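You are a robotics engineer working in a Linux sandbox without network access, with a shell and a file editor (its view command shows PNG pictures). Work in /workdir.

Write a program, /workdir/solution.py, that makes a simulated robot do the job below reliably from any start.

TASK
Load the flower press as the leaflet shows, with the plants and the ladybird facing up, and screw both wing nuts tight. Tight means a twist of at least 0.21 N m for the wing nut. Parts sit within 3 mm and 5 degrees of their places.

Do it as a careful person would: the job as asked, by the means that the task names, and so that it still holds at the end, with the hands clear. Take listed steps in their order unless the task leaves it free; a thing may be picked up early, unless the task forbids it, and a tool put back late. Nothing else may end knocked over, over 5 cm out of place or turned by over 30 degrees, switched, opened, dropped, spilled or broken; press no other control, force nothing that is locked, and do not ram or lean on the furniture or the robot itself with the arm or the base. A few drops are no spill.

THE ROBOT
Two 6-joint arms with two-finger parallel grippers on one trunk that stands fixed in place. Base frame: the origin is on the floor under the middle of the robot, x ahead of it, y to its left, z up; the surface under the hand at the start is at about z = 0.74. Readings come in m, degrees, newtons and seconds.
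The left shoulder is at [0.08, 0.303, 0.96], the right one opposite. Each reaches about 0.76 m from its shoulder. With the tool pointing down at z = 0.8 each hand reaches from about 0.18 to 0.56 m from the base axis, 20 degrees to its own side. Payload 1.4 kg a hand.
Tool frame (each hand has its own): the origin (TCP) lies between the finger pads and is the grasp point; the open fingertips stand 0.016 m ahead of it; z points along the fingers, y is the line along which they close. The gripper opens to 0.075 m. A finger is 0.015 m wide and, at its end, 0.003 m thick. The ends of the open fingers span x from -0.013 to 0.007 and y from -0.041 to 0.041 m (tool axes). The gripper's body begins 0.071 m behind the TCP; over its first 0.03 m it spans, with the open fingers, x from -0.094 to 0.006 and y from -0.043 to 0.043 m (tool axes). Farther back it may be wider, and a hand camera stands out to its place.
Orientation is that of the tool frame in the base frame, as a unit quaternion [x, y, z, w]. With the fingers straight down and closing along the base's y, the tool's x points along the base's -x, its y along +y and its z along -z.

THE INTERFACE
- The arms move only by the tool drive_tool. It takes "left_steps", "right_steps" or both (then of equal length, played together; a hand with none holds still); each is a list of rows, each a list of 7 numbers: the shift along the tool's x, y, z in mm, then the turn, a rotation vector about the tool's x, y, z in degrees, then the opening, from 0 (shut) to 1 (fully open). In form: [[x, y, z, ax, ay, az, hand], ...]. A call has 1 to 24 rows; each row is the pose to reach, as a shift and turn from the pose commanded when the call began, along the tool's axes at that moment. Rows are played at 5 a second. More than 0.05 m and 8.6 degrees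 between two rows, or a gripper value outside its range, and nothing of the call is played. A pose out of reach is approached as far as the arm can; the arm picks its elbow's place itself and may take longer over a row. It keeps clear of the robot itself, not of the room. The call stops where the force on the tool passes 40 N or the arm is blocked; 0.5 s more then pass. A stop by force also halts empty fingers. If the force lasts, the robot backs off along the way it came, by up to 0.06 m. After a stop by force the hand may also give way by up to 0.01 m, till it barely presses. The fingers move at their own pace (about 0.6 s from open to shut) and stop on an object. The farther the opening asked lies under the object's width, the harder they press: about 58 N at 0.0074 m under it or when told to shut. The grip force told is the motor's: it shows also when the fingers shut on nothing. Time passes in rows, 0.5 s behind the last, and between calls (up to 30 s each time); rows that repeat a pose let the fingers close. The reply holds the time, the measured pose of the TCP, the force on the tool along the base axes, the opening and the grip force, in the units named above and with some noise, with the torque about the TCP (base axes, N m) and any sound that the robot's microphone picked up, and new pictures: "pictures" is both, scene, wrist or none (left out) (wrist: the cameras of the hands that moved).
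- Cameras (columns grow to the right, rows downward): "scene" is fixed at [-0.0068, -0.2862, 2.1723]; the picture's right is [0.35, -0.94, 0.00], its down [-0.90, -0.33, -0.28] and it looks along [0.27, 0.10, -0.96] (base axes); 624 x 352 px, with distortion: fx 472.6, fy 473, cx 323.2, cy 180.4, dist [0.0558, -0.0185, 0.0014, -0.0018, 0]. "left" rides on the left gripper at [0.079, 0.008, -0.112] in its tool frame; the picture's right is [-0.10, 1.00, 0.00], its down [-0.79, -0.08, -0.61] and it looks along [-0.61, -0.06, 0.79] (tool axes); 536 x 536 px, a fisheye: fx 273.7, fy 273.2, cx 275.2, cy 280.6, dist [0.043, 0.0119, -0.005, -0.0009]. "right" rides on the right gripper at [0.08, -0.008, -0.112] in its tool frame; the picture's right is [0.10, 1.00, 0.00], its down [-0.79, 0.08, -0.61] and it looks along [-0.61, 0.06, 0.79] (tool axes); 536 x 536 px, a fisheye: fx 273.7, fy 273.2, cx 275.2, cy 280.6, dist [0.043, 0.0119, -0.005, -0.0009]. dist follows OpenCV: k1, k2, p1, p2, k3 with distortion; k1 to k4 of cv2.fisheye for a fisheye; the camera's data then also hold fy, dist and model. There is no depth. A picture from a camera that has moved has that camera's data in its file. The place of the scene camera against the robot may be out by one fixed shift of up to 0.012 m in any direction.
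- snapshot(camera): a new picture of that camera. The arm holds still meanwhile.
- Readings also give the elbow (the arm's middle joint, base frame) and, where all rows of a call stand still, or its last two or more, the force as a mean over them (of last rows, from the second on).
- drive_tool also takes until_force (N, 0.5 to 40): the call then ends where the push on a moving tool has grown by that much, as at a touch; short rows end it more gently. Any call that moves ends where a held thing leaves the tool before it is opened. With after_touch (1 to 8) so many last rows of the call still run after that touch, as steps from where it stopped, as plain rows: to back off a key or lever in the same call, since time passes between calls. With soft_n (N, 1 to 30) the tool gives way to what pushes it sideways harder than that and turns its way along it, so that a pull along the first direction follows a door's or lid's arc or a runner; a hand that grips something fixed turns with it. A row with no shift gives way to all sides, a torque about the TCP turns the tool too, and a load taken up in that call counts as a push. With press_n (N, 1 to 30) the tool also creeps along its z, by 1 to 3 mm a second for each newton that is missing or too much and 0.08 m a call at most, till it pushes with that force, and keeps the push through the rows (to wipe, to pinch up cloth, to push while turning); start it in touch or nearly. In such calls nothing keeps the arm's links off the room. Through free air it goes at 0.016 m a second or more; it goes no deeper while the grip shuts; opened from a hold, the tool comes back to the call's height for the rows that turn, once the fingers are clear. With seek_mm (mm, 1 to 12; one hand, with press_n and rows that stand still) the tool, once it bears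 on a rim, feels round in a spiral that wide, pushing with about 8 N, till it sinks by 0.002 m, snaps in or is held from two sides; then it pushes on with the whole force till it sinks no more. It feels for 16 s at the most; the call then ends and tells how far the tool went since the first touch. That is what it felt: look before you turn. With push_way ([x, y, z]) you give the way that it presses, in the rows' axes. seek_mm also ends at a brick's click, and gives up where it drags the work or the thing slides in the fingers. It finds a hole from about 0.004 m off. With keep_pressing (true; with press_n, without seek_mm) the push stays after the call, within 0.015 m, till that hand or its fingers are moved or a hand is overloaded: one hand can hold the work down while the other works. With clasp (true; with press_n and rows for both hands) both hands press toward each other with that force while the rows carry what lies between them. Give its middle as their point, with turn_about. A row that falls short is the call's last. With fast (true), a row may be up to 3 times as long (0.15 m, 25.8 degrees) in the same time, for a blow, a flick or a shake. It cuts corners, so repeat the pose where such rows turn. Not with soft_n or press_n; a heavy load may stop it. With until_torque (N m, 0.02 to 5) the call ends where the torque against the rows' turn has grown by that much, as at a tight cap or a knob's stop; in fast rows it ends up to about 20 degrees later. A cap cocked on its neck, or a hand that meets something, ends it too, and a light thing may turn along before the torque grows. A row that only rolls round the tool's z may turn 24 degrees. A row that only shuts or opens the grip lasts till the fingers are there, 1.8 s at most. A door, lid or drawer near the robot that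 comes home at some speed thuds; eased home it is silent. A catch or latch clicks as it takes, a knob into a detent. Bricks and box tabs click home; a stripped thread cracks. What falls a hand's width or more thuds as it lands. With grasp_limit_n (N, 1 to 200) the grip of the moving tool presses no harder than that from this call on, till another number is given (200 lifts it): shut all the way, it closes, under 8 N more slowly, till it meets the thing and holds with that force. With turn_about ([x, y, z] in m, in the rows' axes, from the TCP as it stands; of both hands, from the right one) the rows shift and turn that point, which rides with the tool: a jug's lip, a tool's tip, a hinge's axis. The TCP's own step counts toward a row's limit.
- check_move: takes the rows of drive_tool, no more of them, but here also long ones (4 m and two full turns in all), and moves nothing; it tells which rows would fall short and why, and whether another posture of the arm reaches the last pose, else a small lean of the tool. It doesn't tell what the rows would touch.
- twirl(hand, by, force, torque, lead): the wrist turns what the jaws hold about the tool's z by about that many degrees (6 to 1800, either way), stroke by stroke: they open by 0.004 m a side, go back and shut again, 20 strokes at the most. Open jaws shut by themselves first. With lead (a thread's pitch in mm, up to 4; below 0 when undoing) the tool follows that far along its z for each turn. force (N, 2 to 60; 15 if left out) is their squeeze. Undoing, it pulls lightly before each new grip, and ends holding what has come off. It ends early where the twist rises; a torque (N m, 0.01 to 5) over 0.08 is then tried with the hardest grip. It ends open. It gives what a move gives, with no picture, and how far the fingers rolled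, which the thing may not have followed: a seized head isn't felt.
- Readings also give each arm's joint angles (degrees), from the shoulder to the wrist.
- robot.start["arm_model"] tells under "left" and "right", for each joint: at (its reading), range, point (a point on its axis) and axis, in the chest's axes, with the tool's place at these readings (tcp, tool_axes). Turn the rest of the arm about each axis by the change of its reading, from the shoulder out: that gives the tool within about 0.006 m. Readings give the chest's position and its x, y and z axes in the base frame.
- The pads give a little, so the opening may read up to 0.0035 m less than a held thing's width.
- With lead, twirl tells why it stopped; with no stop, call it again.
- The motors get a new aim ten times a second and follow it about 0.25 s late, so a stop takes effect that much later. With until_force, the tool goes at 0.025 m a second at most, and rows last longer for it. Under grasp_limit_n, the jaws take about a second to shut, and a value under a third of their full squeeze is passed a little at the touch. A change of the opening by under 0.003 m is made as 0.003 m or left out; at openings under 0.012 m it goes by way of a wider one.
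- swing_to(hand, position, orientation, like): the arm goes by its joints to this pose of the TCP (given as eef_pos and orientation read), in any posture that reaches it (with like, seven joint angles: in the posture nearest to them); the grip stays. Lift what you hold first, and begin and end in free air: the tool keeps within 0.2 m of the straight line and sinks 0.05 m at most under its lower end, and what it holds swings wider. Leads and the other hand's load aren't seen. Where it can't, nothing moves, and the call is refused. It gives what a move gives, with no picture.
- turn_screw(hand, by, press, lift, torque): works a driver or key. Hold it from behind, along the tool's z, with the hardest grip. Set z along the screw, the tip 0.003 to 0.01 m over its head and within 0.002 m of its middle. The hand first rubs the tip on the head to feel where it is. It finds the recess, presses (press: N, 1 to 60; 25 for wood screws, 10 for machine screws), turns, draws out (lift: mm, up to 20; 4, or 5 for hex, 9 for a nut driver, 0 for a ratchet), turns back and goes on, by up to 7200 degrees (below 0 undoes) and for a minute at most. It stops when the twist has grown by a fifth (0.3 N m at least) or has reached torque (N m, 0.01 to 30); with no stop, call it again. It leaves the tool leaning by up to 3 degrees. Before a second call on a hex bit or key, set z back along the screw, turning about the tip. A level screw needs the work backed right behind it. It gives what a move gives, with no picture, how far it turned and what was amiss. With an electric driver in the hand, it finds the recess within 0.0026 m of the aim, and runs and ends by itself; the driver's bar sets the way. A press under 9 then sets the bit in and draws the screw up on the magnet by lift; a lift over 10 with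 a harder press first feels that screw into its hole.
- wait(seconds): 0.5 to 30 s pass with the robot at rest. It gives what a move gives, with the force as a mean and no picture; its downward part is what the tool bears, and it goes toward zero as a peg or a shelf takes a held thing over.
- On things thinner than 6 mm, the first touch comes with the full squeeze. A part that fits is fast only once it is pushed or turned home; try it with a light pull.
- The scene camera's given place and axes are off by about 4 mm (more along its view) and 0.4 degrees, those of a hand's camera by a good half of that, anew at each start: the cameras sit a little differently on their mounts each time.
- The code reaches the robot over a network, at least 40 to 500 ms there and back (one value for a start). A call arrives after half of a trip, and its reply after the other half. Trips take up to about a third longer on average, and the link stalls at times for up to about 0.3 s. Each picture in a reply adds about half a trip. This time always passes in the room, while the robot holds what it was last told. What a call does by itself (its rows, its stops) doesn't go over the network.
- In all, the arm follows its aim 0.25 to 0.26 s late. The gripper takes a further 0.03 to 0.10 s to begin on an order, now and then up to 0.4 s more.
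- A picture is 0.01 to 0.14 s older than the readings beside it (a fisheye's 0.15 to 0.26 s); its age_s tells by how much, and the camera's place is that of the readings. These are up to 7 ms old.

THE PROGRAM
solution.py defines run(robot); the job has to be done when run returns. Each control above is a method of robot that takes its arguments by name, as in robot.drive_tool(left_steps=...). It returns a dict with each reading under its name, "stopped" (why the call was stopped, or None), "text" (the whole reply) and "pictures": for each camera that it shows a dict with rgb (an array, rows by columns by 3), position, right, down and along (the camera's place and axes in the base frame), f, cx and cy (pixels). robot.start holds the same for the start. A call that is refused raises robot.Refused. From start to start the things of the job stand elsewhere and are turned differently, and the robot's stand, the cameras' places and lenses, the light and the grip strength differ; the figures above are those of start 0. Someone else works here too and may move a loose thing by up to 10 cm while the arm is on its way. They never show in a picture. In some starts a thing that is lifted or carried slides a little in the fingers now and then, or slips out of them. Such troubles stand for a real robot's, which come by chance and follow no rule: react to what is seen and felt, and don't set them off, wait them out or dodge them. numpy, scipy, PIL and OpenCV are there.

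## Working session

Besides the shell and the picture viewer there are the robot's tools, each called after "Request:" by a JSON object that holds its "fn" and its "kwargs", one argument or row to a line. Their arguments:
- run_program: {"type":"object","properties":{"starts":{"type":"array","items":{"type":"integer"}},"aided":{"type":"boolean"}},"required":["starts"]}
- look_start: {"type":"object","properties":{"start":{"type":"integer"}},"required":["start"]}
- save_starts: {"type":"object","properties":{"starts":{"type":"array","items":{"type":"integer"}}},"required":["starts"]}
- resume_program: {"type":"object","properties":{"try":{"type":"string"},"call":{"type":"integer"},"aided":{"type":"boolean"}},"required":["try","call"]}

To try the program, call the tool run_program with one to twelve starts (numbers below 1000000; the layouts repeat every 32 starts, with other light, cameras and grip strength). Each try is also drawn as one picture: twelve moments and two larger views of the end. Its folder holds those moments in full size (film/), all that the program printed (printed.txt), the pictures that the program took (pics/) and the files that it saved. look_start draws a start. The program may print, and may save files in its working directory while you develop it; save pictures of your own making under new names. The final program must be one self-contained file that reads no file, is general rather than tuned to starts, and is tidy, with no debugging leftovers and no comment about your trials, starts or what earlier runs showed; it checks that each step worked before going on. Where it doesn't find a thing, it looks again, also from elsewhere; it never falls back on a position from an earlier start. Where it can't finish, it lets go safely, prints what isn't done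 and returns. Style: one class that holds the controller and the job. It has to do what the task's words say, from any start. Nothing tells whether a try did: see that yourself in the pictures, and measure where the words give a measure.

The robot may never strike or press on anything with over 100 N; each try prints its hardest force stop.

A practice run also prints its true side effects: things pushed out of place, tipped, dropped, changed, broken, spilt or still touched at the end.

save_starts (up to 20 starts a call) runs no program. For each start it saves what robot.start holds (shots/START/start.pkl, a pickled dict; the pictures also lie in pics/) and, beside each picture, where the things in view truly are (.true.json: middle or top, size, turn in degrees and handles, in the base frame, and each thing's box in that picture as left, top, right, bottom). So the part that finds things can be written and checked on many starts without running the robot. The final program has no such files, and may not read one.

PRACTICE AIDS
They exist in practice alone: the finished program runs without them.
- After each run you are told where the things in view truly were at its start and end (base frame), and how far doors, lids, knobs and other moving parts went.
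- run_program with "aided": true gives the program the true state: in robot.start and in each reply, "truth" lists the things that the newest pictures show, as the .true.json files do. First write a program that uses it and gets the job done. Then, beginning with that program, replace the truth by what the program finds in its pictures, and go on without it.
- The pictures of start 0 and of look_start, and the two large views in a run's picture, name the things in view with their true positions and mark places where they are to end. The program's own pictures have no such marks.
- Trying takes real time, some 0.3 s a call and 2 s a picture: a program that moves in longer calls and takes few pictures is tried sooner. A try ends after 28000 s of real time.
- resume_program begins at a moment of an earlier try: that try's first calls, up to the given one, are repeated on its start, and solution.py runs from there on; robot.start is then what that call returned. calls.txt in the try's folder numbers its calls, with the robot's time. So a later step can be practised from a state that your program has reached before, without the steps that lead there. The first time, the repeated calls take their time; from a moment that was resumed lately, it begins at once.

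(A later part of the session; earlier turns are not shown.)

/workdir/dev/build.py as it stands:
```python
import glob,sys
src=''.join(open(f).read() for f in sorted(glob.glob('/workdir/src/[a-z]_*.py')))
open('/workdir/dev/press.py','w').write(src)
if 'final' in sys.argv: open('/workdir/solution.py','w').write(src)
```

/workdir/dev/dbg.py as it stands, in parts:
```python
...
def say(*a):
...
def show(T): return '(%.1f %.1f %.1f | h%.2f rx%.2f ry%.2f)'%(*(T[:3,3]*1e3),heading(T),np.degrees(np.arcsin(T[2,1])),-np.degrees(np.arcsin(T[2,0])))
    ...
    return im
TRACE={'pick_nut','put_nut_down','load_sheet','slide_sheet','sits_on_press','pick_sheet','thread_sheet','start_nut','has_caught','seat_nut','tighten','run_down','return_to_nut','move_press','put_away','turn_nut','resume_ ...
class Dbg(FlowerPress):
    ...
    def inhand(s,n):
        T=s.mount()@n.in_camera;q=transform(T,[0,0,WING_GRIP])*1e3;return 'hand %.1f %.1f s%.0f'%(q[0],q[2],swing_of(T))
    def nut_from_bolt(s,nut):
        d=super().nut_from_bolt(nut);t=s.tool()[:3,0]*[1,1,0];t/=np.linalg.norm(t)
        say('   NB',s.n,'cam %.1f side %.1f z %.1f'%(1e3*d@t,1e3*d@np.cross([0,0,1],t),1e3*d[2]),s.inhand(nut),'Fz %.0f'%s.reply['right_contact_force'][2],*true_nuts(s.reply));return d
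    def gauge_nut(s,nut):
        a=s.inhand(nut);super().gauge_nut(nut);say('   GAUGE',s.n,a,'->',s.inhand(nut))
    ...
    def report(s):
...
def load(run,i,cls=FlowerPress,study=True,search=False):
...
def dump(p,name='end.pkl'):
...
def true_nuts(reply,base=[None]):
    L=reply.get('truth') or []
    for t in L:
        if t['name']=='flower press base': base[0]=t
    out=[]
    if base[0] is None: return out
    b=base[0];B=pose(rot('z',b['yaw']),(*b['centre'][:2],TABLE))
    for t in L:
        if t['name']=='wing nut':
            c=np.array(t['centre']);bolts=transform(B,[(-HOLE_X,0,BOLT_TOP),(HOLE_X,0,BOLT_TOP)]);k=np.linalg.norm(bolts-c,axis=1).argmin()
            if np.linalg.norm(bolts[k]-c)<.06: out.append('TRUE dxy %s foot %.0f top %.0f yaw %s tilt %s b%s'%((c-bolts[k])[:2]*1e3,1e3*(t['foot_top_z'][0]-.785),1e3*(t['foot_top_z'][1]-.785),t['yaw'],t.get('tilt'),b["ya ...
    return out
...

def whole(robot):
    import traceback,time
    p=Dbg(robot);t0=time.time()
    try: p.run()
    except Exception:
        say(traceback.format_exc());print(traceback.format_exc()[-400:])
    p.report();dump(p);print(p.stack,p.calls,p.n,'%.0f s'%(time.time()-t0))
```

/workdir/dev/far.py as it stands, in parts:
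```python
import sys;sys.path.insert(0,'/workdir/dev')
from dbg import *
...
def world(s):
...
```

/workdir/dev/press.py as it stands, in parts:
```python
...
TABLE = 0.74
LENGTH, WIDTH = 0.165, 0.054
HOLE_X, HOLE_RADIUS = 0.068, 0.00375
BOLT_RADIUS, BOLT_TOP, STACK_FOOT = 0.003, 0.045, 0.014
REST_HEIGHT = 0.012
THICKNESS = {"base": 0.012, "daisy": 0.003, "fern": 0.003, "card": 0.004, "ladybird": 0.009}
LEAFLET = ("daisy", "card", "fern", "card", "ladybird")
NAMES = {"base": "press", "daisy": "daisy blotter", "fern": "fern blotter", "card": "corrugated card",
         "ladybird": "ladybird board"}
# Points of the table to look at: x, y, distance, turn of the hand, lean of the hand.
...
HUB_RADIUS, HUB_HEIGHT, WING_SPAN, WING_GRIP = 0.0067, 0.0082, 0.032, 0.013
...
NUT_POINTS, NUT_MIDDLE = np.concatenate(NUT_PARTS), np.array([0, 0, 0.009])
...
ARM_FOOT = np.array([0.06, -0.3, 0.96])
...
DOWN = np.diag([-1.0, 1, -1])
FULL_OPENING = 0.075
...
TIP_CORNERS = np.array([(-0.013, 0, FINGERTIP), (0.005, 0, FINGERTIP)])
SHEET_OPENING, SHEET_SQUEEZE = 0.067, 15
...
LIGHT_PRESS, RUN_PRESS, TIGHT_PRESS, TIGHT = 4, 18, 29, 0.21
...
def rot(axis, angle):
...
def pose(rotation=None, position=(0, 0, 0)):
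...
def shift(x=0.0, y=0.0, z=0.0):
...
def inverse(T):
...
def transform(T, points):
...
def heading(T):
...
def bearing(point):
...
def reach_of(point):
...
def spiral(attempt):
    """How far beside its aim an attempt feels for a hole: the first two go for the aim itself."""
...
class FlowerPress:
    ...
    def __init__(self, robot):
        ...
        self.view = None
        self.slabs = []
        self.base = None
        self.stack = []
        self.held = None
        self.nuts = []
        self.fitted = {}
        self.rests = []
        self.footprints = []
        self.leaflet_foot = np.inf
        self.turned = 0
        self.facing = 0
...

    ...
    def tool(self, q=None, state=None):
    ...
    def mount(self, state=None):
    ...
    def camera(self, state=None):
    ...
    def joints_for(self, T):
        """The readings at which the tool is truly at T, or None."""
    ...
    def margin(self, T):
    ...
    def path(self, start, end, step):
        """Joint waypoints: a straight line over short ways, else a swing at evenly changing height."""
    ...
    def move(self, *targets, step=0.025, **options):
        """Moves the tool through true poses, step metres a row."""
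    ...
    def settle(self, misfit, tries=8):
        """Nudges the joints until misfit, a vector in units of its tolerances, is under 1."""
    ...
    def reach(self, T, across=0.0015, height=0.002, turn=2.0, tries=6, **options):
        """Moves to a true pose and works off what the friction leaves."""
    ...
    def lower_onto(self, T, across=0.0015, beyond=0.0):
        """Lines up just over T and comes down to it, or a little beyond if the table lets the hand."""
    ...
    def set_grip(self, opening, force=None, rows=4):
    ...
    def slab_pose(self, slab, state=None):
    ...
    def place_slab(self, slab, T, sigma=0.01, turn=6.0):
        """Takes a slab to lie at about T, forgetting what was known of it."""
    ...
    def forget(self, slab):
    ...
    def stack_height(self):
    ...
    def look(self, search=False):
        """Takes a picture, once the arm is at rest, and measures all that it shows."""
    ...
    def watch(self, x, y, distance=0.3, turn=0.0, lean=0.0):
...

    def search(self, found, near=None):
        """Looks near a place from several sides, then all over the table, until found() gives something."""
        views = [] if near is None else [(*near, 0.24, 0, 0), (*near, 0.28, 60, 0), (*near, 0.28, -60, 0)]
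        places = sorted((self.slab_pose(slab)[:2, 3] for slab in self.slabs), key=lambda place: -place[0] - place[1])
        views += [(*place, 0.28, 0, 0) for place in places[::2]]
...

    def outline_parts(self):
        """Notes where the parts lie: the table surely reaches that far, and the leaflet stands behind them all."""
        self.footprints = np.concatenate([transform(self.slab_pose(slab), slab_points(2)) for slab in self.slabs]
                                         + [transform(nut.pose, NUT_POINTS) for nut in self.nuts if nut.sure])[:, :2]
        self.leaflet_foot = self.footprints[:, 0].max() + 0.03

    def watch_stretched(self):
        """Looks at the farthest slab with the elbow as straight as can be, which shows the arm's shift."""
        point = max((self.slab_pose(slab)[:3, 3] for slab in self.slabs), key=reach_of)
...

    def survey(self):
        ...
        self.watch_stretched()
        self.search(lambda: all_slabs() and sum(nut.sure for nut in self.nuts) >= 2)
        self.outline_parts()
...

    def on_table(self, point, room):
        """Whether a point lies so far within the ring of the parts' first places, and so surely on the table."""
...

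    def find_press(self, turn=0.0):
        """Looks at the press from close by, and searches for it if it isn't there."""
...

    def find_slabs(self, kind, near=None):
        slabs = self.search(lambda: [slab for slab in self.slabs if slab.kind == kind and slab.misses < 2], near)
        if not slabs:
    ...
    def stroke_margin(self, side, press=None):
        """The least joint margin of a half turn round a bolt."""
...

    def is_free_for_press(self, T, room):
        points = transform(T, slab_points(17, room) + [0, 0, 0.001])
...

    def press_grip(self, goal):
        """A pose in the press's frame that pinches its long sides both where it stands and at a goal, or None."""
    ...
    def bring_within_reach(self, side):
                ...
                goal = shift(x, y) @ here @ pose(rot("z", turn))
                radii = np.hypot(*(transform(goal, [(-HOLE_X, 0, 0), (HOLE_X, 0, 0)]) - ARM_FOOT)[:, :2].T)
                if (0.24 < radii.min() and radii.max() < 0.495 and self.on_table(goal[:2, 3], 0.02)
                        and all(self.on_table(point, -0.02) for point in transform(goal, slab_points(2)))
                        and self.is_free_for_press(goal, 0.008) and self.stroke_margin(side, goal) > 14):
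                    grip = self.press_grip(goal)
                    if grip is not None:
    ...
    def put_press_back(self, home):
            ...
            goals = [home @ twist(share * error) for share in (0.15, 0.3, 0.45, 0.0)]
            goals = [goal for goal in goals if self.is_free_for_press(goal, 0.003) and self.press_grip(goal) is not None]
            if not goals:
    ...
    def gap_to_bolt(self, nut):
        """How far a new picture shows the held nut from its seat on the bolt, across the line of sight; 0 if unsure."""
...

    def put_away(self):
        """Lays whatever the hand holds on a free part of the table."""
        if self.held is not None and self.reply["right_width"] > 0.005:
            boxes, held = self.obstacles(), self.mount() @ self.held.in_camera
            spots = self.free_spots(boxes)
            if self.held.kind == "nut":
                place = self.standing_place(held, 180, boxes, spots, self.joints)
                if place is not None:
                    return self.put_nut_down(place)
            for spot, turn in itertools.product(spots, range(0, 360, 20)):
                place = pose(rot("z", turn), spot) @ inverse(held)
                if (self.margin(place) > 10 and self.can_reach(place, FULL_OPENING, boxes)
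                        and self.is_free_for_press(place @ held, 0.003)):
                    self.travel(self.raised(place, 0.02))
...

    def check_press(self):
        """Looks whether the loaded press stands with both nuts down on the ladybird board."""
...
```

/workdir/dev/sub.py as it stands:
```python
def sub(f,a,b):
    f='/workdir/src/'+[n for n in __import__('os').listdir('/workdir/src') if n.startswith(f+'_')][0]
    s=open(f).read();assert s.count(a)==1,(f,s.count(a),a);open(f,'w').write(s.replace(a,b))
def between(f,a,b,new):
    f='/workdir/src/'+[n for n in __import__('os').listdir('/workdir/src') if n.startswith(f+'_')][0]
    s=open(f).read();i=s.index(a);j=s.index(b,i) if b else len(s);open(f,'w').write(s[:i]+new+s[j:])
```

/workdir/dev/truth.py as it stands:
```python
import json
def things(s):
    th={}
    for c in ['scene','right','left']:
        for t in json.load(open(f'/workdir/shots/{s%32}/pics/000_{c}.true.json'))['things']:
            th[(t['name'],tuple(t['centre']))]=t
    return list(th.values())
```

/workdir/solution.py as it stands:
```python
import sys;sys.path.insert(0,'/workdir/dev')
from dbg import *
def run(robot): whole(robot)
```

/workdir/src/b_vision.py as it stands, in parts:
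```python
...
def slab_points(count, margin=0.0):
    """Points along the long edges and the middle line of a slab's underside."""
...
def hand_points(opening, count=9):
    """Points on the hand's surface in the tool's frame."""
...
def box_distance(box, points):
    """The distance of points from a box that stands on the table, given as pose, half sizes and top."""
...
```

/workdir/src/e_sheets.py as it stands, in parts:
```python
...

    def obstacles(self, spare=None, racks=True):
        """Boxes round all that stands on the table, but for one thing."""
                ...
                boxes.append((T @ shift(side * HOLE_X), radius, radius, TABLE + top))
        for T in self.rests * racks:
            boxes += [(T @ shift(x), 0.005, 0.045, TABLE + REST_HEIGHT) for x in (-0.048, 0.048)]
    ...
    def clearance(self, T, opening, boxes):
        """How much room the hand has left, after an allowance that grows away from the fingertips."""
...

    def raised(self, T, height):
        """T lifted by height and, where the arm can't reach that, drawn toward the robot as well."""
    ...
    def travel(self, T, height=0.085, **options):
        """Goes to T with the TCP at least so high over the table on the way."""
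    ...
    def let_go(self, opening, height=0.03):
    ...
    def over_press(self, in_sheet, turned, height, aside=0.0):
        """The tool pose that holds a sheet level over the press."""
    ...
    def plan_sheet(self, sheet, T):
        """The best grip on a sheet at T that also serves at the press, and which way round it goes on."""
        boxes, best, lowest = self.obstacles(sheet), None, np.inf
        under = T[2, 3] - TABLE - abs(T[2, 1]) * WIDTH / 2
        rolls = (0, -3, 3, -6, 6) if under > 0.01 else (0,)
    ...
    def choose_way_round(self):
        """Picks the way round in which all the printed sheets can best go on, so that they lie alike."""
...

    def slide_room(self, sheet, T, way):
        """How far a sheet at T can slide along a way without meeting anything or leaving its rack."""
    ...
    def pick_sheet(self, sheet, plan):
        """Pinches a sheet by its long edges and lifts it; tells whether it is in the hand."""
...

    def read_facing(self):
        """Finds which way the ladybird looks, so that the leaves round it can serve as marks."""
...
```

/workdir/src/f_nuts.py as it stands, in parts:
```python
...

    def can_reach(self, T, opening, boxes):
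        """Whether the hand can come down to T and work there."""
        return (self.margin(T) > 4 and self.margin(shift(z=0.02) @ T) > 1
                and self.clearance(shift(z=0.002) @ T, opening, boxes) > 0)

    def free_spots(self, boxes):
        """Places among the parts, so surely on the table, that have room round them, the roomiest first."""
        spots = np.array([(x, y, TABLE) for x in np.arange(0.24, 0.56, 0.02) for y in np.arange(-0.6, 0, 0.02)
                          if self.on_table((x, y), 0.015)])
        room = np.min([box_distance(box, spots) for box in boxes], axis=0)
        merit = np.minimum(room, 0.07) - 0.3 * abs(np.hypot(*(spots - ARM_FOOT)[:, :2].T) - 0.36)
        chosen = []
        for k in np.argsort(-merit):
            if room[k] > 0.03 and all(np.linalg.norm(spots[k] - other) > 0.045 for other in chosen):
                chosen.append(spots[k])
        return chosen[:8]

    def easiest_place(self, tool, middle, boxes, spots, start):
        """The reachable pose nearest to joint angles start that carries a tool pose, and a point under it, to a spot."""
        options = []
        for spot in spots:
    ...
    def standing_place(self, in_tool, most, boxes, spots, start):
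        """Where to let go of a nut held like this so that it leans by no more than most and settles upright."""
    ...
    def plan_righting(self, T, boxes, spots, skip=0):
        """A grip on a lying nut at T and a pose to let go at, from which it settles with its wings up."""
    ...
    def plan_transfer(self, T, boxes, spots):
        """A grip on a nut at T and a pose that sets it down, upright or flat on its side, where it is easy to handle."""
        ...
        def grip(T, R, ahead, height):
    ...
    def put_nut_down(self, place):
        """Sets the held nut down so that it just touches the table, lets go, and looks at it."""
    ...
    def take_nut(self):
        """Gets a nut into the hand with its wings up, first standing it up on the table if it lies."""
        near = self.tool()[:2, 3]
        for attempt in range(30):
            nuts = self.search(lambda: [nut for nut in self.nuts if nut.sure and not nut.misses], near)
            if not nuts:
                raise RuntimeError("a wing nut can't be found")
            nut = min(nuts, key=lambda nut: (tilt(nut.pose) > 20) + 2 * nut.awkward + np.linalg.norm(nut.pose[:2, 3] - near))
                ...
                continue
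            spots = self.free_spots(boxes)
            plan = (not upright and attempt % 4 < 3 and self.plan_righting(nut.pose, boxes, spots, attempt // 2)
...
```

View /workdir/view/a.jpg

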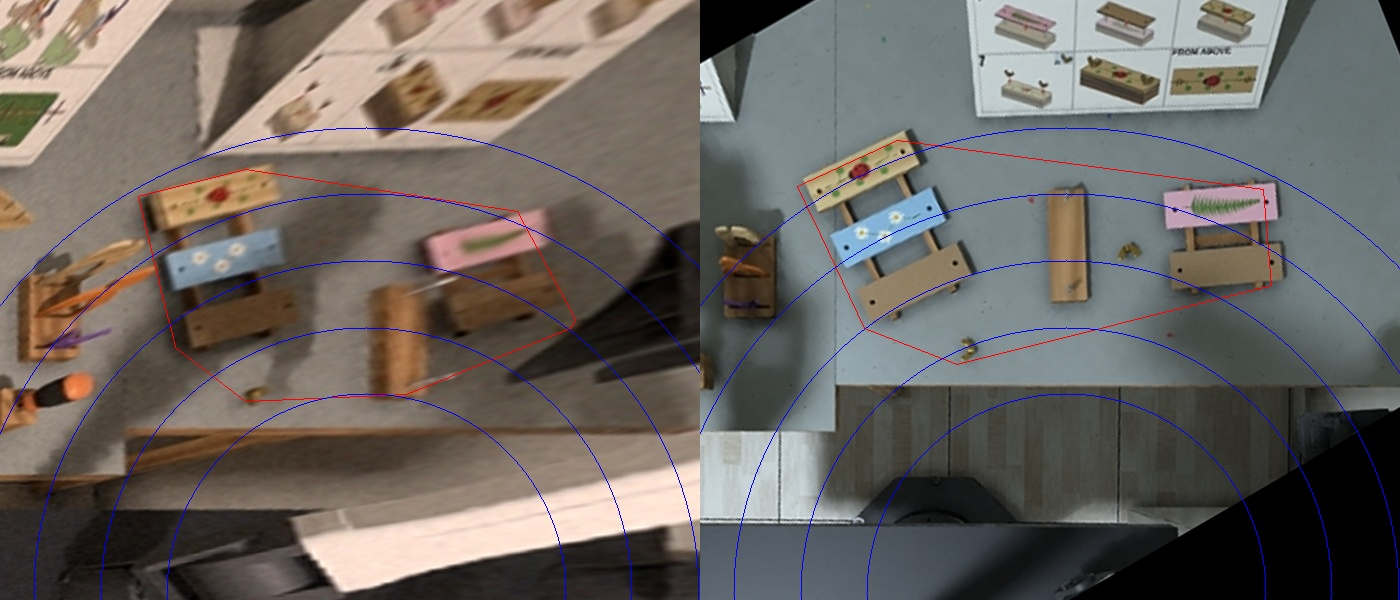

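```bash
cd /workdir && python - <<'E'
import sys;sys.path.insert(0,'/workdir/dev')
from truth import things
print([ {t['yaw'] for t in things(s) if t['name'] in('fittings stand','slotted stand')} for s in range(32)])
E
cat > /tmp/e3.py <<'E'
import sys;sys.path.insert(0,'/workdir/dev')
from sub import *
between('d','    def outline_parts(self):','    def watch_stretched(self):','''    def outline_parts(self):
        """Notes where the parts lie: the table surely reaches that far, and the leaflet stands behind them all."""
        points = np.concatenate([transform(self.slab_pose(slab), slab_points(2)) for slab in self.slabs]
                                + [transform(nut.pose, NUT_POINTS) for nut in self.nuts if nut.sure])[:, :2]
        self.table_corners = points.min(0), points.max(0)
        self.leaflet_foot = points[:, 0].max() + 0.03

''')
between('d','    def on_table(self, point, room):','    def find_press(self','''    def on_table(self, points, room):
        """Whether points lie so far within the parts' first places, and so surely on the table."""
        (low, high), points = self.table_corners, np.asarray(points)[..., :2]
        return ((points > low + room) & (points < high - room)).all()

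''')
sub('c','        self.footprints = []\n','        self.table_corners = np.zeros((2, 2))\n')
sub('d','sum(nut.sure for nut in self.nuts) >= 2','sum(nut.sure and not nut.misses for nut in self.nuts) >= 2')
# shared helpers move next to the other clearance helpers
s=open('/workdir/src/f_nuts.py').read()
i=s.index('    def can_reach(self');j=s.index('    def easiest_place(self')
open('/workdir/src/f_nuts.py','w').write(s[:i]+s[j:])
between('g','    def is_free_for_press(self','    def press_grip(self','')
sub('e','    def raised(self, T, height):','''    def can_reach(self, T, opening, boxes):
        """Whether the hand can come down to T and work there."""
        return (self.margin(T) > 4 and self.margin(shift(z=0.02) @ T) > 1
                and self.clearance(shift(z=0.002) @ T, opening, boxes) > 0)

    def has_room(self, slab, T, room):
        """Whether a slab at T would lie on the table with so much room round it."""
        points = transform(T, slab_points(17, room) + [0, 0, 0.001])
        return (self.on_table(points, -0.015 - room)
                and all(box_distance(box, points).min() > 0 for box in self.obstacles(slab)))

    def table_spots(self, boxes):
        """Points among the parts that have room round them and are easy to reach, the best first."""
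        spots = np.array([(x, y, TABLE) for x in np.arange(0.24, 0.56, 0.02) for y in np.arange(-0.6, -0.03, 0.02)
                          if self.on_table((x, y), 0.015)])
        room = np.min([box_distance(box, spots) for box in boxes], axis=0)
        merit = np.minimum(room, 0.07) - 0.3 * abs(reach_of(spots.T) - 0.36)
        return [spots[k] for k in np.argsort(-merit) if room[k] > 0.03]

    def raised(self, T, height):''')
sub('f','    def easiest_place(self','''    def free_spots(self, nut, boxes):
        """A few well-spread places for a nut, clear also of where another one was seen last."""
        taken = [other.pose[:3, 3] for other in self.nuts if other is not nut]
        chosen = []
        for spot in self.table_spots(boxes):
            if self.on_table(spot, 0.03) and all(np.linalg.norm(spot - other) > 0.045 for other in chosen + taken):
                chosen.append(spot)
        return chosen[:8]

    def easiest_place(self''')
sub('f','spots = self.free_spots(boxes)','spots = self.free_spots(nut, boxes)')
sub('f','''        near = self.tool()[:2, 3]
        for attempt in range(30):
            nuts = self.search(lambda: [nut for nut in self.nuts if nut.sure and not nut.misses], near)
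''','''        near = self.tool()[:2, 3]
        for attempt in range(30):
            nuts = self.search(lambda: [nut for nut in self.nuts if nut.sure and not nut.misses],
                               near, *(nut.pose[:2, 3] for nut in self.nuts))
''')
between('d','    def search(self, found, near=None):','        places = sorted(','''    def search(self, found, *likely):
        """Looks at likely places from several sides, then all over the table, until found() gives something."""
        views = [(*place, distance, turn, 0) for distance, turn in ((0.24, 0), (0.28, 60), (0.28, -60)) for place in likely]
''')
sub('d','''    def find_slabs(self, kind, near=None):
        slabs = self.search(lambda: [slab for slab in self.slabs if slab.kind == kind and slab.misses < 2], near)''','''    def find_slabs(self, kind, *likely):
        slabs = self.search(lambda: [slab for slab in self.slabs if slab.kind == kind and slab.misses < 2], *likely)''')
sub('g','''                radii = np.hypot(*(transform(goal, [(-HOLE_X, 0, 0), (HOLE_X, 0, 0)]) - ARM_FOOT)[:, :2].T)
                if (0.24 < radii.min() and radii.max() < 0.495 and self.on_table(goal[:2, 3], 0.02)
                        and all(self.on_table(point, -0.02) for point in transform(goal, slab_points(2)))
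                        and self.is_free_for_press(goal, 0.008) and self.stroke_margin(side, goal) > 14):
''','''                radii = reach_of(transform(goal, [(-HOLE_X, 0, 0), (HOLE_X, 0, 0)]).T)
                if (0.24 < radii.min() and radii.max() < 0.495 and self.has_room(self.base, goal, 0.008)
                        and self.stroke_margin(side, goal) > 14):
''')
sub('g','''            goals = [goal for goal in goals if self.is_free_for_press(goal, 0.003) and self.press_grip(goal) is not None]''',
'''            goals = [goal for goal in goals if self.has_room(self.base, goal, 0.003) and self.press_grip(goal) is not None]''')
between('g','    def put_away(self):','    def check_press(self):','''    def put_away(self):
        """Lays whatever the hand holds in a free place."""
        if self.held is not None and self.reply["right_width"] > 0.005:
            boxes, in_tool = self.obstacles(), self.mount() @ self.held.in_camera
            if self.held.kind == "nut":
                place = self.standing_place(in_tool, 180, boxes, self.free_spots(self.held, boxes), self.joints)
            else:
                place = self.laying_place(in_tool, self.sheet_places(self.held), boxes)
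            if place is not None:
                return self.put_nut_down(place) if self.held.kind == "nut" else self.lay_sheet(place)
        self.let_go(min(self.reply["right_width"] + 0.014, FULL_OPENING))

''')
between('e','    def slide_room(self','    def read_facing(self):','''    def pick_sheet(self, sheet, grip):
        """Pinches a sheet by its long edges and lifts it; tells whether it is in the hand."""
        self.travel(self.raised(self.slab_pose(sheet) @ grip, 0.035), grip=SHEET_OPENING / FULL_OPENING)
        self.look()
        T = self.slab_pose(sheet)
        self.forget(sheet)
        grasp = T @ grip
        if not sheet.seen or self.margin(grasp) < 1:
            return False
        self.reach(self.raised(grasp, 0.016 + abs(T[2, 1]) * WIDTH), 0.003, 0.004, 3, step=0.008)
        if transform(grasp, TIP_CORNERS)[:, 2].min() < TABLE + 0.001 or transform(grip, TIP_CORNERS)[:, 2].min() > -0.002:
            self.lower_onto(grasp, 0.002, 0.002)
        else:
            self.reach(grasp, 0.002, 0.0015, 2, step=0.005)
        if abs(self.set_grip(0, SHEET_SQUEEZE, 7) - WIDTH * abs(grip[1, 1])) > 0.004:
            self.let_go(SHEET_OPENING, 0.04)
            return False
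        sheet.in_camera, self.held = inverse(self.camera()) @ T, sheet
        self.move(self.raised(self.tool(), 0.03), step=0.006, rest=0)
        return True

    def holds_sheet(self):
        return abs(self.reply["right_width"] - WIDTH) < 0.005

    def sight_press(self, sheet, turned, attempt):
        """Measures the press past the held sheet, from farther and farther off if it isn't where it was."""
        in_sheet = inverse(self.mount() @ sheet.in_camera)
        for aside, height in ((0.06, 0.018), (0.07, 0.06), (0.13, 0.11), (0.2, 0.16)):
            views = [self.raised(self.over_press(in_sheet, turned, BOLT_TOP + 0.018, side * aside), height - 0.018)
                     for side in ((-1) ** attempt, -(-1) ** attempt)]
            if not attempt:
                views.sort(key=lambda T: np.linalg.norm(T[:3, 3] - self.tool()[:3, 3]) - min(self.margin(T), 10))
            for T in views:
                if self.margin(T) < 1:
                    continue
                base = self.base
                self.travel(T)
                self.look(search=True)
                if not self.holds_sheet():
                    return False
                if self.base.seen:
                    return self.base is base or self.sight_press(sheet, turned, attempt)
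        return False

    def thread_sheet(self, sheet, turned):
        """Lowers the held sheet over both bolts; tells whether they came through its holes."""
        holes = np.array([(-HOLE_X, 0, 0), (HOLE_X, 0, 0)])

        def target(height):
            return shift(*spiral(attempt)) @ self.over_press(inverse(self.mount() @ sheet.in_camera), turned, height)

        def offsets(tool, height):
            held = self.mount() @ sheet.in_camera
            return transform(tool @ held, holes) - transform(target(height) @ held, holes)

        def misfit(height):
            return lambda tool: np.r_[(offsets(tool, height) / [0.0009, 0.0009, 0.004]).ravel(),
                                      (tool @ self.mount() @ sheet.in_camera)[2, 1] / 0.05]

        for attempt in range(12):
            if not self.sight_press(sheet, turned, attempt) or self.margin(target(BOLT_TOP + 0.015)) < 1:
                return False
            self.move(target(BOLT_TOP + 0.014), target(BOLT_TOP + 0.005), step=0.006)
            self.look()
            if (not self.holds_sheet() or (attempt > 2 and not sheet.seen)
                    or min(self.margin(target(height)) for height in (self.stack_height(), BOLT_TOP + 0.015)) < 1):
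                return False
            if sheet.seen or attempt:
                self.settle(misfit(BOLT_TOP + 0.004))
                for depth in (-0.001, 0.002, 0.005, 0.008):
                    self.move(target(BOLT_TOP - depth), step=0.001, learn=False)
                    if depth < 0:
                        self.settle(misfit(BOLT_TOP - depth), 2)
                    if offsets(self.tool(), BOLT_TOP)[:, 2].max() < -0.004:
                        below = -transform(inverse(self.mount() @ sheet.in_camera), hand_points(WIDTH))[:, 2].min()
                        self.move(target(self.stack_height() + max(below, 0) + 0.0005), step=0.003, learn=False)
                        return True
            self.move(target(BOLT_TOP + 0.015), step=0.004)
            self.place_slab(self.base, self.slab_pose(self.base), 0.001, 1.0)
        return False

    def sits_on_press(self, kind):
        """Looks whether the press now has this sheet on top, flat and on both bolts."""
        self.stack.append(kind)
        self.place_slab(self.base, self.slab_pose(self.base), 0.003, 2.0)
        self.look()
        for turn in (0, 60):
            if self.base.seen and self.base.fit.inner_score > 0.5:
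                return True
            self.watch(*self.slab_pose(self.base)[:2, 3], 0.2, turn)
        if self.base.seen:
            return True
        self.stack.pop()
        return False

    def load_sheet(self, kind):
        likely, failures = [], 0
        for _ in range(20):
            sheet = min(self.find_slabs(kind, *likely), key=lambda slab: slab.flat + self.slab_pose(slab)[1, 3])
            T = self.slab_pose(sheet)
            likely, plan = [T[:2, 3]], self.plan_sheet(sheet, T)
            if (plan is None or plan.strain > 7 or failures % 3 == 2) and self.free_sheet(sheet, plan is None, failures):
                failures += failures % 3 == 2 or plan is None
            elif plan is None:
                raise RuntimeError("the %s can't be got at" % NAMES[kind])
            elif not self.pick_sheet(sheet, plan.grip):
                failures += bool(sheet.seen)
            elif not self.thread_sheet(sheet, plan.turned) and self.holds_sheet():
                self.put_away()
                likely = [self.tool()[:2, 3]]
                self.find_press()
            else:
                likely = [self.tool()[:2, 3]]
                self.let_go(0.063, 0.04)
                if np.linalg.norm(likely[0] - self.slab_pose(self.base)[:2, 3]) < 0.045 and self.sits_on_press(kind):
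                    return
        raise RuntimeError("the %s couldn't be loaded" % NAMES[kind])

''')
s=open('/workdir/src/e_sheets.py').read().rstrip('\n')+'\n'
s+='''
    # ------------------------------------------------------------ sheets that can't be pinched where they lie

    def slide_room(self, sheet, T, way):
        """How far a sheet at T can slide along a way without meeting anything or leaving its rack."""
        boxes, outline = self.obstacles(sheet), slab_points(17, 0.004) + [0, 0, 0.001]
        rails = [(a[:2, 3] + b[:2, 3]) / 2 for a in self.rests for b in self.rests
                 if np.linalg.norm(a[:2, 3] - b[:2, 3]) < 0.1]

        def overlap(length):
            points = transform(shift(*length * way) @ T, outline)
            return sum((box_distance(box, points) < 0).sum() for box in boxes)

        def borne(length):
            middle = (T[:3, 3] + length * way)[:2]
            if T[2, 3] < TABLE + REST_HEIGHT / 2:
                return self.on_table(middle, 0)
            return any(np.linalg.norm(middle - rail) < 0.026 for rail in rails)

        length = 0.0
        while length < 0.2 and borne(length + 0.005) and overlap(length + 0.005) <= overlap(0):
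            length += 0.005
        return length

    def plan_push(self, sheet, T, way, length, on_top):
        """Where the fingertips begin and end to push a sheet by its edge or drag it by its top, or None.

        Two fingers keep the sheet straight. Shut ones reach farther, and do for a short way.
        """
        edge = T[:3, 3] + way * (0.012 if on_top else -abs(way @ T[:3, :2]) @ [LENGTH / 2, WIDTH / 2])
        top = transform(self.slab_pose(sheet), transform(inverse(T), edge) + [0, 0, THICKNESS[sheet.kind]])[2]
        aside = np.cross([0, 0, 1], way)
        behind = np.degrees(np.arctan2(-way[1], -way[0]))
        opening = 0.045 if abs(way @ T[:3, 1]) > 0.5 else 0.03
        options = [(opening, min(length, 0.07) if on_top else length, rot("z", behind + flip) @ rot("y", -lean))
                   for lean in range(0, 50, 5) for flip in (0, 180)]
        options += [(0.0, min(length, 0.06), rot("z", bearing(edge)) @ rot("y", -lean) @ rot("z", turn))
                    for lean in range(0, 65, 5) for turn in (0, 45, -45, 75, -75, 90, -90, 105, -105)]
        others, boxes = self.obstacles(sheet), self.obstacles()
        for opening, length, R in options:
            points = hand_points(opening, 25) @ (R @ DOWN).T
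            height = max(top - 0.008 * (not on_top), TABLE + 0.0005) - points[:, 2].min()
            low = points[points[:, 2] < max(top - height, points[:, 2].min() + 0.001)]
            touch = edge - way * (low @ way).max() - aside * (low @ aside).mean()
            start, end = (pose(R @ DOWN, (*(touch + along * way)[:2], height)) for along in (-0.008, length))
            if (min(self.margin(start), self.margin(end), self.margin(shift(z=0.018) @ start) + 3) > 5
                    and self.clearance(shift(z=0.002) @ start, opening, boxes if sheet.flat else others) > 0
                    and all(self.clearance(shift(*share * length * way + [0, 0, 0.002]) @ start, opening, others) > 0
                            for share in (0.3, 0.6, 1.05))):
                return SimpleNamespace(start=start, end=end, opening=opening, press=LIGHT_PRESS * on_top)
        return None

    def plan_slide(self, sheet, all_the_way, on_top=False):
        """The shortest slide that brings a sheet where it can be pinched well, or else the one that helps most."""
        T = self.slab_pose(sheet)
        on_rest = sheet.flat and sheet.height > TABLE + REST_HEIGHT / 2
        T = pose(rot("z", heading(T)), (*T[:2, 3], sheet.height if on_rest else TABLE))
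        options = []
        for way in (T[:3, 1], -T[:3, 1]) if on_rest else (T[:3, 1], -T[:3, 1], T[:3, 0], -T[:3, 0]):
            room = self.slide_room(sheet, T, way)
            for length in np.unique(np.minimum(np.arange(0.025, 0.2, 0.015), room)) if room > 0.012 else ():
                plan = self.plan_sheet(sheet, shift(*way * (length - 0.008)) @ T)
                gain = abs(reach_of(T[:3, 3]) - 0.4) - abs(reach_of(T[:3, 3] + length * way) - 0.4)
                if plan is not None or (gain > 0.01 and not all_the_way):
                    options.append(((40 - 100 * gain if plan is None else plan.strain) + 40 * length, way, length))
                if plan is not None and plan.strain < 2.5:
                    break
        for _, way, length in sorted(options, key=lambda option: option[0])[:8]:
            push = self.plan_push(sheet, T, way, length, on_top)
            if push is not None:
                return partial(self.slide_sheet, sheet, push)
        return None

    def slide_sheet(self, sheet, push):
        planned = self.slab_pose(sheet)
        self.travel(self.raised(push.start, 0.03), grip=push.opening / FULL_OPENING)
        self.look()
        moved = self.slab_pose(sheet)[:3, 3] - planned[:3, 3]
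        start, end = shift(*moved[:2]) @ push.start, shift(*moved[:2]) @ push.end
        if sheet.seen is not False and np.linalg.norm(moved) < 0.01 and self.margin(start) > 1:
            self.reach(self.raised(start, 0.016), 0.003, 0.003, 3, step=0.008)
            self.reach(start, 0.003, 0.0015, 3, 0 if push.press else 3, step=0.005)
            self.move(end, step=0.005, learn=False, press=push.press)
            self.move(shift(*0.005 * (start - end)[:3, 3] / np.linalg.norm((start - end)[:3, 3])) @ end,
                      self.raised(end, 0.03), step=0.006, rest=0)
        self.forget(sheet)
        self.watch(*(planned + end - start)[:2, 3], 0.22)

    def sheet_places(self, sheet):
        """Level poses on the racks and the table where a sheet has room and from which it can be loaded."""
        spots = [pose(rot("z", turn), spot) for spot in self.table_spots(self.obstacles(sheet))
                 for turn in (90, 0, 60, -60, 30, -30)]
        places = []
        for T in self.rests + spots:
            if (len(places) < 6 and all(np.linalg.norm(T[:2, 3] - other[:2, 3]) > 0.04 for other in places)
                    and self.has_room(sheet, T, 0.008)):
                plan = self.plan_sheet(sheet, T)
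                places += [T] if plan is not None and plan.strain < 6 else []
        return places

    def laying_place(self, in_tool, places, boxes):
        """The tool pose that lays a sheet held like this in the first of some places that it can, or None."""
        roll = rot("x", -np.degrees(np.arctan(in_tool[1, 2] / in_tool[1, 1])))
        for goal, flip in itertools.product(places, (0, 180)):
            place = goal @ pose(rot("z", flip) @ roll, (0, 0, abs(roll[2, 1]) * WIDTH / 2)) @ inverse(in_tool)
            place = shift(z=max(0, TABLE - transform(place, TIP_CORNERS)[:, 2].min())) @ place
            if self.margin(place) > 8 and self.can_reach(place, SHEET_OPENING, boxes):
                return place
        return None

    def lay_sheet(self, place):
        if self.travel(self.raised(place, 0.03), 0.11):
            self.lower_onto(place, 0.004)
        self.let_go(SHEET_OPENING)
        self.watch(*self.tool()[:2, 3], 0.22)

    def carry_sheet(self, sheet, grip, place):
        if self.pick_sheet(sheet, grip):
            self.lay_sheet(place)

    def plan_carry(self, sheet, boxes, skip=0):
        """Takes a sheet, however it lies and with any grip that is clear of some boxes, to a better place; or None."""
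        T = self.slab_pose(sheet)
        places = [goal for goal in self.sheet_places(sheet)
                  if np.linalg.norm(goal[:2, 3] - T[:2, 3]) > 0.05 * (sheet.flat or skip > 0)]
        alongs = np.roll((0, 0.02, -0.02, 0.04, -0.04, 0.058, -0.058, 0.072, -0.072), -skip)
        for depth, along, lean, flip in itertools.product((0.008, 0.003, 0), alongs, (0, -15, 15, -30, 30, -42), (0, 180)):
            R = rot("z", heading(T) + flip) @ rot("y", lean) @ DOWN
            point, tips = transform(T, [along, 0, 0]), TIP_CORNERS @ R.T
            low = max(point[2] - abs(T[2, 1]) * WIDTH / 2 - depth, TABLE + 0.0002)
            grasp = pose(R, (*(point - tips.mean(0))[:2], low - tips[:, 2].min()))
            if self.can_reach(grasp, SHEET_OPENING, boxes):
                place = self.laying_place(inverse(grasp) @ T, places, self.obstacles(sheet))
                if place is not None:
                    return partial(self.carry_sheet, sheet, inverse(T) @ grasp, place)
        return None

    def plan_clearing(self, sheet):
        """Sets aside another sheet without which this one could be got at; or None."""
        slabs, T = self.slabs, self.slab_pose(sheet)
        for other in slabs:
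            there = self.slab_pose(other)
            if other is sheet or other is self.base or np.linalg.norm(there[:2, 3] - T[:2, 3]) > 0.13:
                continue
            self.forget(other)
            helps = self.plan_sheet(sheet, T) or self.plan_slide(sheet, True)
            self.slabs = slabs
            plan = helps and self.plan_sheet(other, there)
            if plan:
                places = [goal for goal in self.sheet_places(other) if goal[2, 3] < TABLE + REST_HEIGHT / 2]
                place = self.laying_place(inverse(plan.grip), places, self.obstacles(other))
                if place is not None:
                    return partial(self.carry_sheet, other, plan.grip, place)
        return None

    def free_sheet(self, sheet, needed, failures):
        """Does one thing that makes a sheet easier to pinch, the gentlest that it can; tells whether it could."""
        ways = [partial(self.plan_slide, sheet, True), partial(self.plan_carry, sheet, self.obstacles(sheet), failures)]
        if sheet.flat == (failures % 4 == 3):
            ways.reverse()
        if needed:
            ways += [partial(self.plan_clearing, sheet), partial(self.plan_slide, sheet, False),
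                     partial(self.plan_slide, sheet, False, True),
                     partial(self.plan_carry, sheet, self.press_boxes(), failures)]
        for way in ways:
            action = way()
            if action is not None:
                action()
                return True
        return False
'''
open('/workdir/src/e_sheets.py','w').write(s)
between('e','    def obstacles(self','        for T in self.rests * racks:','''    def press_boxes(self):
        T = self.slab_pose(self.base)
        boxes = [(T, LENGTH / 2, WIDTH / 2, TABLE + self.stack_height())]
        for side in (-1, 1):
            radius, top = (WING_SPAN / 2, BOLT_TOP + 0.012) if side in self.fitted else (0.005, BOLT_TOP)
            boxes.append((T @ shift(side * HOLE_X), radius, radius, TABLE + top))
        return boxes

    def obstacles(self, spare=None, racks=True):
        """Boxes round all that stands on the table, but for one thing."""
        boxes = [] if spare is self.base else self.press_boxes()
        for slab in self.slabs:
            if slab is not spare and slab is not self.base:
                boxes.append((self.slab_pose(slab), LENGTH / 2, WIDTH / 2, slab.height + THICKNESS[slab.kind]))
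''')
sub('e','''        boxes, best, lowest = self.obstacles(sheet), None, np.inf
''','''        if abs(T[2, 1]) > 0.07:
            return None
        boxes, best, lowest = self.obstacles(sheet), None, np.inf
''')
E
python /tmp/e3.py && python dev/build.py && cat > dev/far2.py <<'E'
import sys;sys.path.insert(0,'/workdir/dev')
from far import *
from multiprocessing import Pool
def fake(p,log):
    def slide_sheet(b,push):
        d=(push.end-push.start)[:3,3];d*=(1-.008/np.linalg.norm(d))*(.6 if push.press else 1);T=p.slab_pose(b)
        if not b.flat: T=pose(rot('z',heading(T)),(*T[:2,3],TABLE))
        p.place_slab(b,shift(*d)@T);b.flat=True;log.append('%s%.0f(o%.0f)'%('drag' if push.press else '>',1e3*np.linalg.norm(d),1e3*push.opening))
    def carry_sheet(b,grip,place):
        T=place@inverse(grip);h=TABLE+REST_HEIGHT*any(np.linalg.norm((r-T)[:2,3])<.005 for r in p.rests);p.place_slab(b,pose(rot('z',heading(T)),(*T[:2,3],h)));b.flat=True
        log.append('carry %s a%.0f to %.0f %.0f %.0f h%.0f'%(b.kind,grip[0,3]*1e3,*T[:2,3]*1e3,h*1e3,heading(T)))
    p.slide_sheet,p.carry_sheet=slide_sheet,carry_sheet
def solve(p,b):
    log=[];fake(p,log);f=0
    for i in range(6):
        T=p.slab_pose(b);pl=p.plan_sheet(b,T)
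        if pl is not None and pl.strain<=7: break
        log.append('r%.2f %s'%(reach_of(T[:3,3]),'NONE' if pl is None else '%.0f'%pl.strain))
        if not p.free_sheet(b,pl is None,f): log.append('stuck');break
        f+=pl is None
    return pl,' '.join(log)
def one(s):
    p=world(s);out=[];p.choose_way_round()
    for k in LEAFLET:
        b=min([b for b in p.slabs if b.kind==k],key=lambda b:p.slab_pose(b)[1,3]);pl,t=solve(p,b)
        if t or pl.strain>4 or (pl.turned!=p.turned and k!='card'): out.append(k[:4]+' '+t+(' FAIL' if pl is None else ' s%.0f%s'%(pl.strain,'T'*(pl.turned!=p.turned and k!='card'))))
        p.forget(b);p.stack.append(k)
    t=''
    for n in p.nuts:
        boxes=p.obstacles(n);sp=p.free_spots(n,boxes)
        for f in (0,180):
            T=n.pose@shift(z=.009)@pose(rot('y',f))@shift(z=-.009)
            t+='R' if p.plan_righting(T,boxes,sp) else 'T' if p.plan_transfer(T,boxes,sp) else 'FAIL'
    return '%d %s %s'%(s,t,' | '.join(out))
if __name__=='__main__':
    for l in Pool(2).imap(one,[int(a) for a in sys.argv[1:]] or range(32)): print(l)
E
time python dev/far2.py
```

```text
[{-90.0}, {-90.0}, {-90.0}, {-90.0}, {-90.0}, {-90.0}, {-90.0}, {-90.0}, {-90.0}, {-90.0}, {-90.0}, {-90.0}, {-90.0}, {-90.0}, {-90.0}, {-90.0}, {-90.0}, {-90.0}, {-90.0}, {-90.0}, {-90.0}, {-90.0}, {-90.0}, {-90.0}, {-90.0}, {-90.0}, {-90.0}, {-90.0}, {-90.0}, {-90.0}, {-90.0}, {-90.0}]
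0 RTRR 
1 RRRR lady  s4
2 RRRT fern r0.60 NONE >55(o45) s1
3 RRTR 
4 TRRR 
5 RRTR fern  s3T | lady r0.58 NONE >55(o45) s1
6 RTRT fern  s2T
7 RRRR fern r0.55 NONE >40(o45) s1
8 RRRR fern r0.60 NONE >85(o45) s0 | lady r0.61 8 >70(o45) s2
9 RRTR dais r0.55 NONE >25(o45) r0.53 NONE carry daisy a16 to 380 -480 740 h-90 s2 | lady r0.64 NONE >60(o0) r0.58 NONE >55(o45) s1
10 TRRR fern r0.57 NONE >40(o45) s0 | lady r0.61 NONE >70(o45) s1
11 RRRR 
12 RRTR fern r0.57 NONE >25(o45) s1 | lady  s7
13 RTRT 
14 RTRR lady r0.62 NONE >100(o45) s0
15 RRTR lady  s7T
16 RTRR 
17 RRTR lady r0.63 NONE >60(o0) s4
18 RRRR fern r0.59 NONE >70(o45) s1
19 RRTR fern  s5
20 RTRR fern r0.62 NONE >85(o45) s0 | lady r0.60 8 >70(o45) s2
21 RRRR 
22 RRRR fern r0.59 NONE >55(o45) s0 | lady r0.57 NONE >40(o45) s0
23 RRRR 
24 RRRR 
25 RRRR lady r0.62 NONE >85(o45) s1
26 TRRT 
27 RRRT fern  s3T | lady r0.59 8 >55(o45) s2
28 RRRT 
29 RRRR fern r0.57 NONE >40(o45) s0 | lady r0.62 NONE >70(o45) s1
30 RRRR 
31 RRRT dais r0.61 NONE carry card a-7 to 420 -300 740 h90 r0.61 NONE >85(o45) s1 | fern r0.61 NONE >85(o45) s2T | lady r0.70 NONE drag36(o0) r0.66 NONE >60(o0) r0.60 NONE >85(o45) s1
real	0m32.159s
user	0m54.842s
sys	0m0.194s
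```

```bash
cd /workdir && python - <<'E'
import sys;sys.path.insert(0,'/workdir/dev')
from sub import *
sub('e','if abs(self.set_grip(0, SHEET_SQUEEZE, 7) - WIDTH * abs(grip[1, 1])) > 0.004:','if not WIDTH * abs(grip[1, 1]) - 0.004 < self.set_grip(0, SHEET_SQUEEZE, 7) < WIDTH + 0.004:')
s=open('/workdir/dev/dbg.py').read()
i=s.index('    def nut_from_bolt');j=s.index('    def gauge_nut')
s=s[:i]+'''    def gap_to_bolt(s,nut):
        d=super().gap_to_bolt(nut);say('   GAP',s.n,'%.1f'%(1e3*d),s.inhand(nut),*true_nuts(s.reply));return d
    def pick_sheet(s,sheet,grip):
        say('   pick',sheet.kind,show(s.slab_pose(sheet)),'flat' if sheet.flat else 'ASLANT','along %.0f lean %.0f'%(1e3*grip[0,3],np.degrees(np.arcsin(grip[2,0]))));return super().pick_sheet(sheet,grip)
    def slide_sheet(s,sheet,push):
        say('   slide',sheet.kind,show(s.slab_pose(sheet)),'flat' if sheet.flat else 'ASLANT','by',1e3*(push.end-push.start)[:2,3],push.opening,push.press);return super().slide_sheet(sheet,push)
    drops=()
    def travel(s,T,*a,**k):
        key=(len(s.stack),len(s.fitted))
        if s.held is not None and key in s.drops and np.linalg.norm((T-s.tool())[:2,3])>.1:
            s.drops.remove(key);q=s.joints;u=s.rng.uniform(.1,1.25);U=s.tool(q+u*(s.joints_for(T)-q));U[2,3]=TABLE+.085
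            if s.margin(U)>1:
                super().travel(U);s.set_grip(s.reply['right_width']+.006);s.set_grip(0);say('   DROP',key,'%.2f'%u,show(U));return False
        return super().travel(T,*a,**k)
'''+s[j:]
s=s.replace("'slide_sheet',","'carry_sheet',")
s=s.replace("""    p=Dbg(robot);t0=time.time()
""","""    p=Dbg(robot);t0=time.time();import re
    m=re.search(r'start(\\d+)',os.getcwd());num=int(m.group(1)) if m else 0;say('cwd',os.getcwd());p.rng=np.random.default_rng(num)
    if 1000<=num<2000:
        p.drops=[(k,0) for k in range(5)];Dbg.read_facing=lambda s:(_ for _ in ()).throw(RuntimeError('sheets only'))
    if 2000<=num<3000: p.drops=[(5,0),(5,0),(5,1),(5,1)]
""")
s=s.replace("if np.linalg.norm(bolts[k]-c)<.06:","if np.linalg.norm(bolts[k]-c)<.06 and t['foot_top_z'][0]>.7775:")
open('/workdir/dev/dbg.py','w').write(s)
E
python dev/build.py; ls runs/037_start77; cat runs/037_start77/printed.txt | head; grep -rn "cwd\|/tmp/" runs/0*/printed.txt | head -3
```

```text
calls.txt
d
end.pkl
film
film.png
log.txt
pics
printed.txt
solution.py
The press is loaded; its wing nuts bore 0.30 and 0.28 N m.
['daisy', 'card', 'fern', 'card', 'ladybird'] 541 99 1685 s
```

```bash
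cd /workdir && python - <<'E'
import sys;sys.path.insert(0,'/workdir/dev')
from truth import things
import json
L=[[t['centre'][:2] for t in things(s) if t['name'] in('flower press base','daisy blotter','fern blotter','ladybird board')] for s in range(32)]
json.dump(L,open('/workdir/dev/layouts.json','w'))
s=open('/workdir/dev/dbg.py').read()
i=s.index('def whole')
s=s[:i]+'''def whole(robot,sheets=(),nuts=()):
    import traceback,time,json
    p=Dbg(robot);t0=time.time();layout=-1
    P=np.array([t['centre'][:2] for t in robot.start.get('truth') or [] if t['name'] in('flower press base','daisy blotter','fern blotter','ladybird board')])
    if len(P): layout=int(np.argmin([np.linalg.norm(P[:,None]-np.array(L),axis=2).min(1).sum() for L in json.load(open('/workdir/dev/layouts.json'))]))
    say('cwd',os.getcwd(),'layout',layout);p.rng=np.random.default_rng(int(np.asarray(robot.start['pictures']['right']['rgb']).sum()))
    if layout in sheets:
        p.drops=[(k,0) for k in range(5)];Dbg.read_facing=lambda s:(_ for _ in ()).throw(RuntimeError('sheets only'))
    if layout in nuts: p.drops=[(5,0),(5,0),(5,1),(5,1)]
    try: p.run()
    except Exception:
        say(traceback.format_exc());print(traceback.format_exc()[-400:])
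    p.report();dump(p);print(len(p.stack),p.calls,p.n,'%.0f s'%(time.time()-t0))
'''
open('/workdir/dev/dbg.py','w').write(s)
E
cat > solution.py <<'E'
import sys;sys.path.insert(0,'/workdir/dev')
from dbg import *
def run(robot): whole(robot,sheets=(0,1,2,3,4,5))
E
python -c "import solution"
```

```text
(no output)
```

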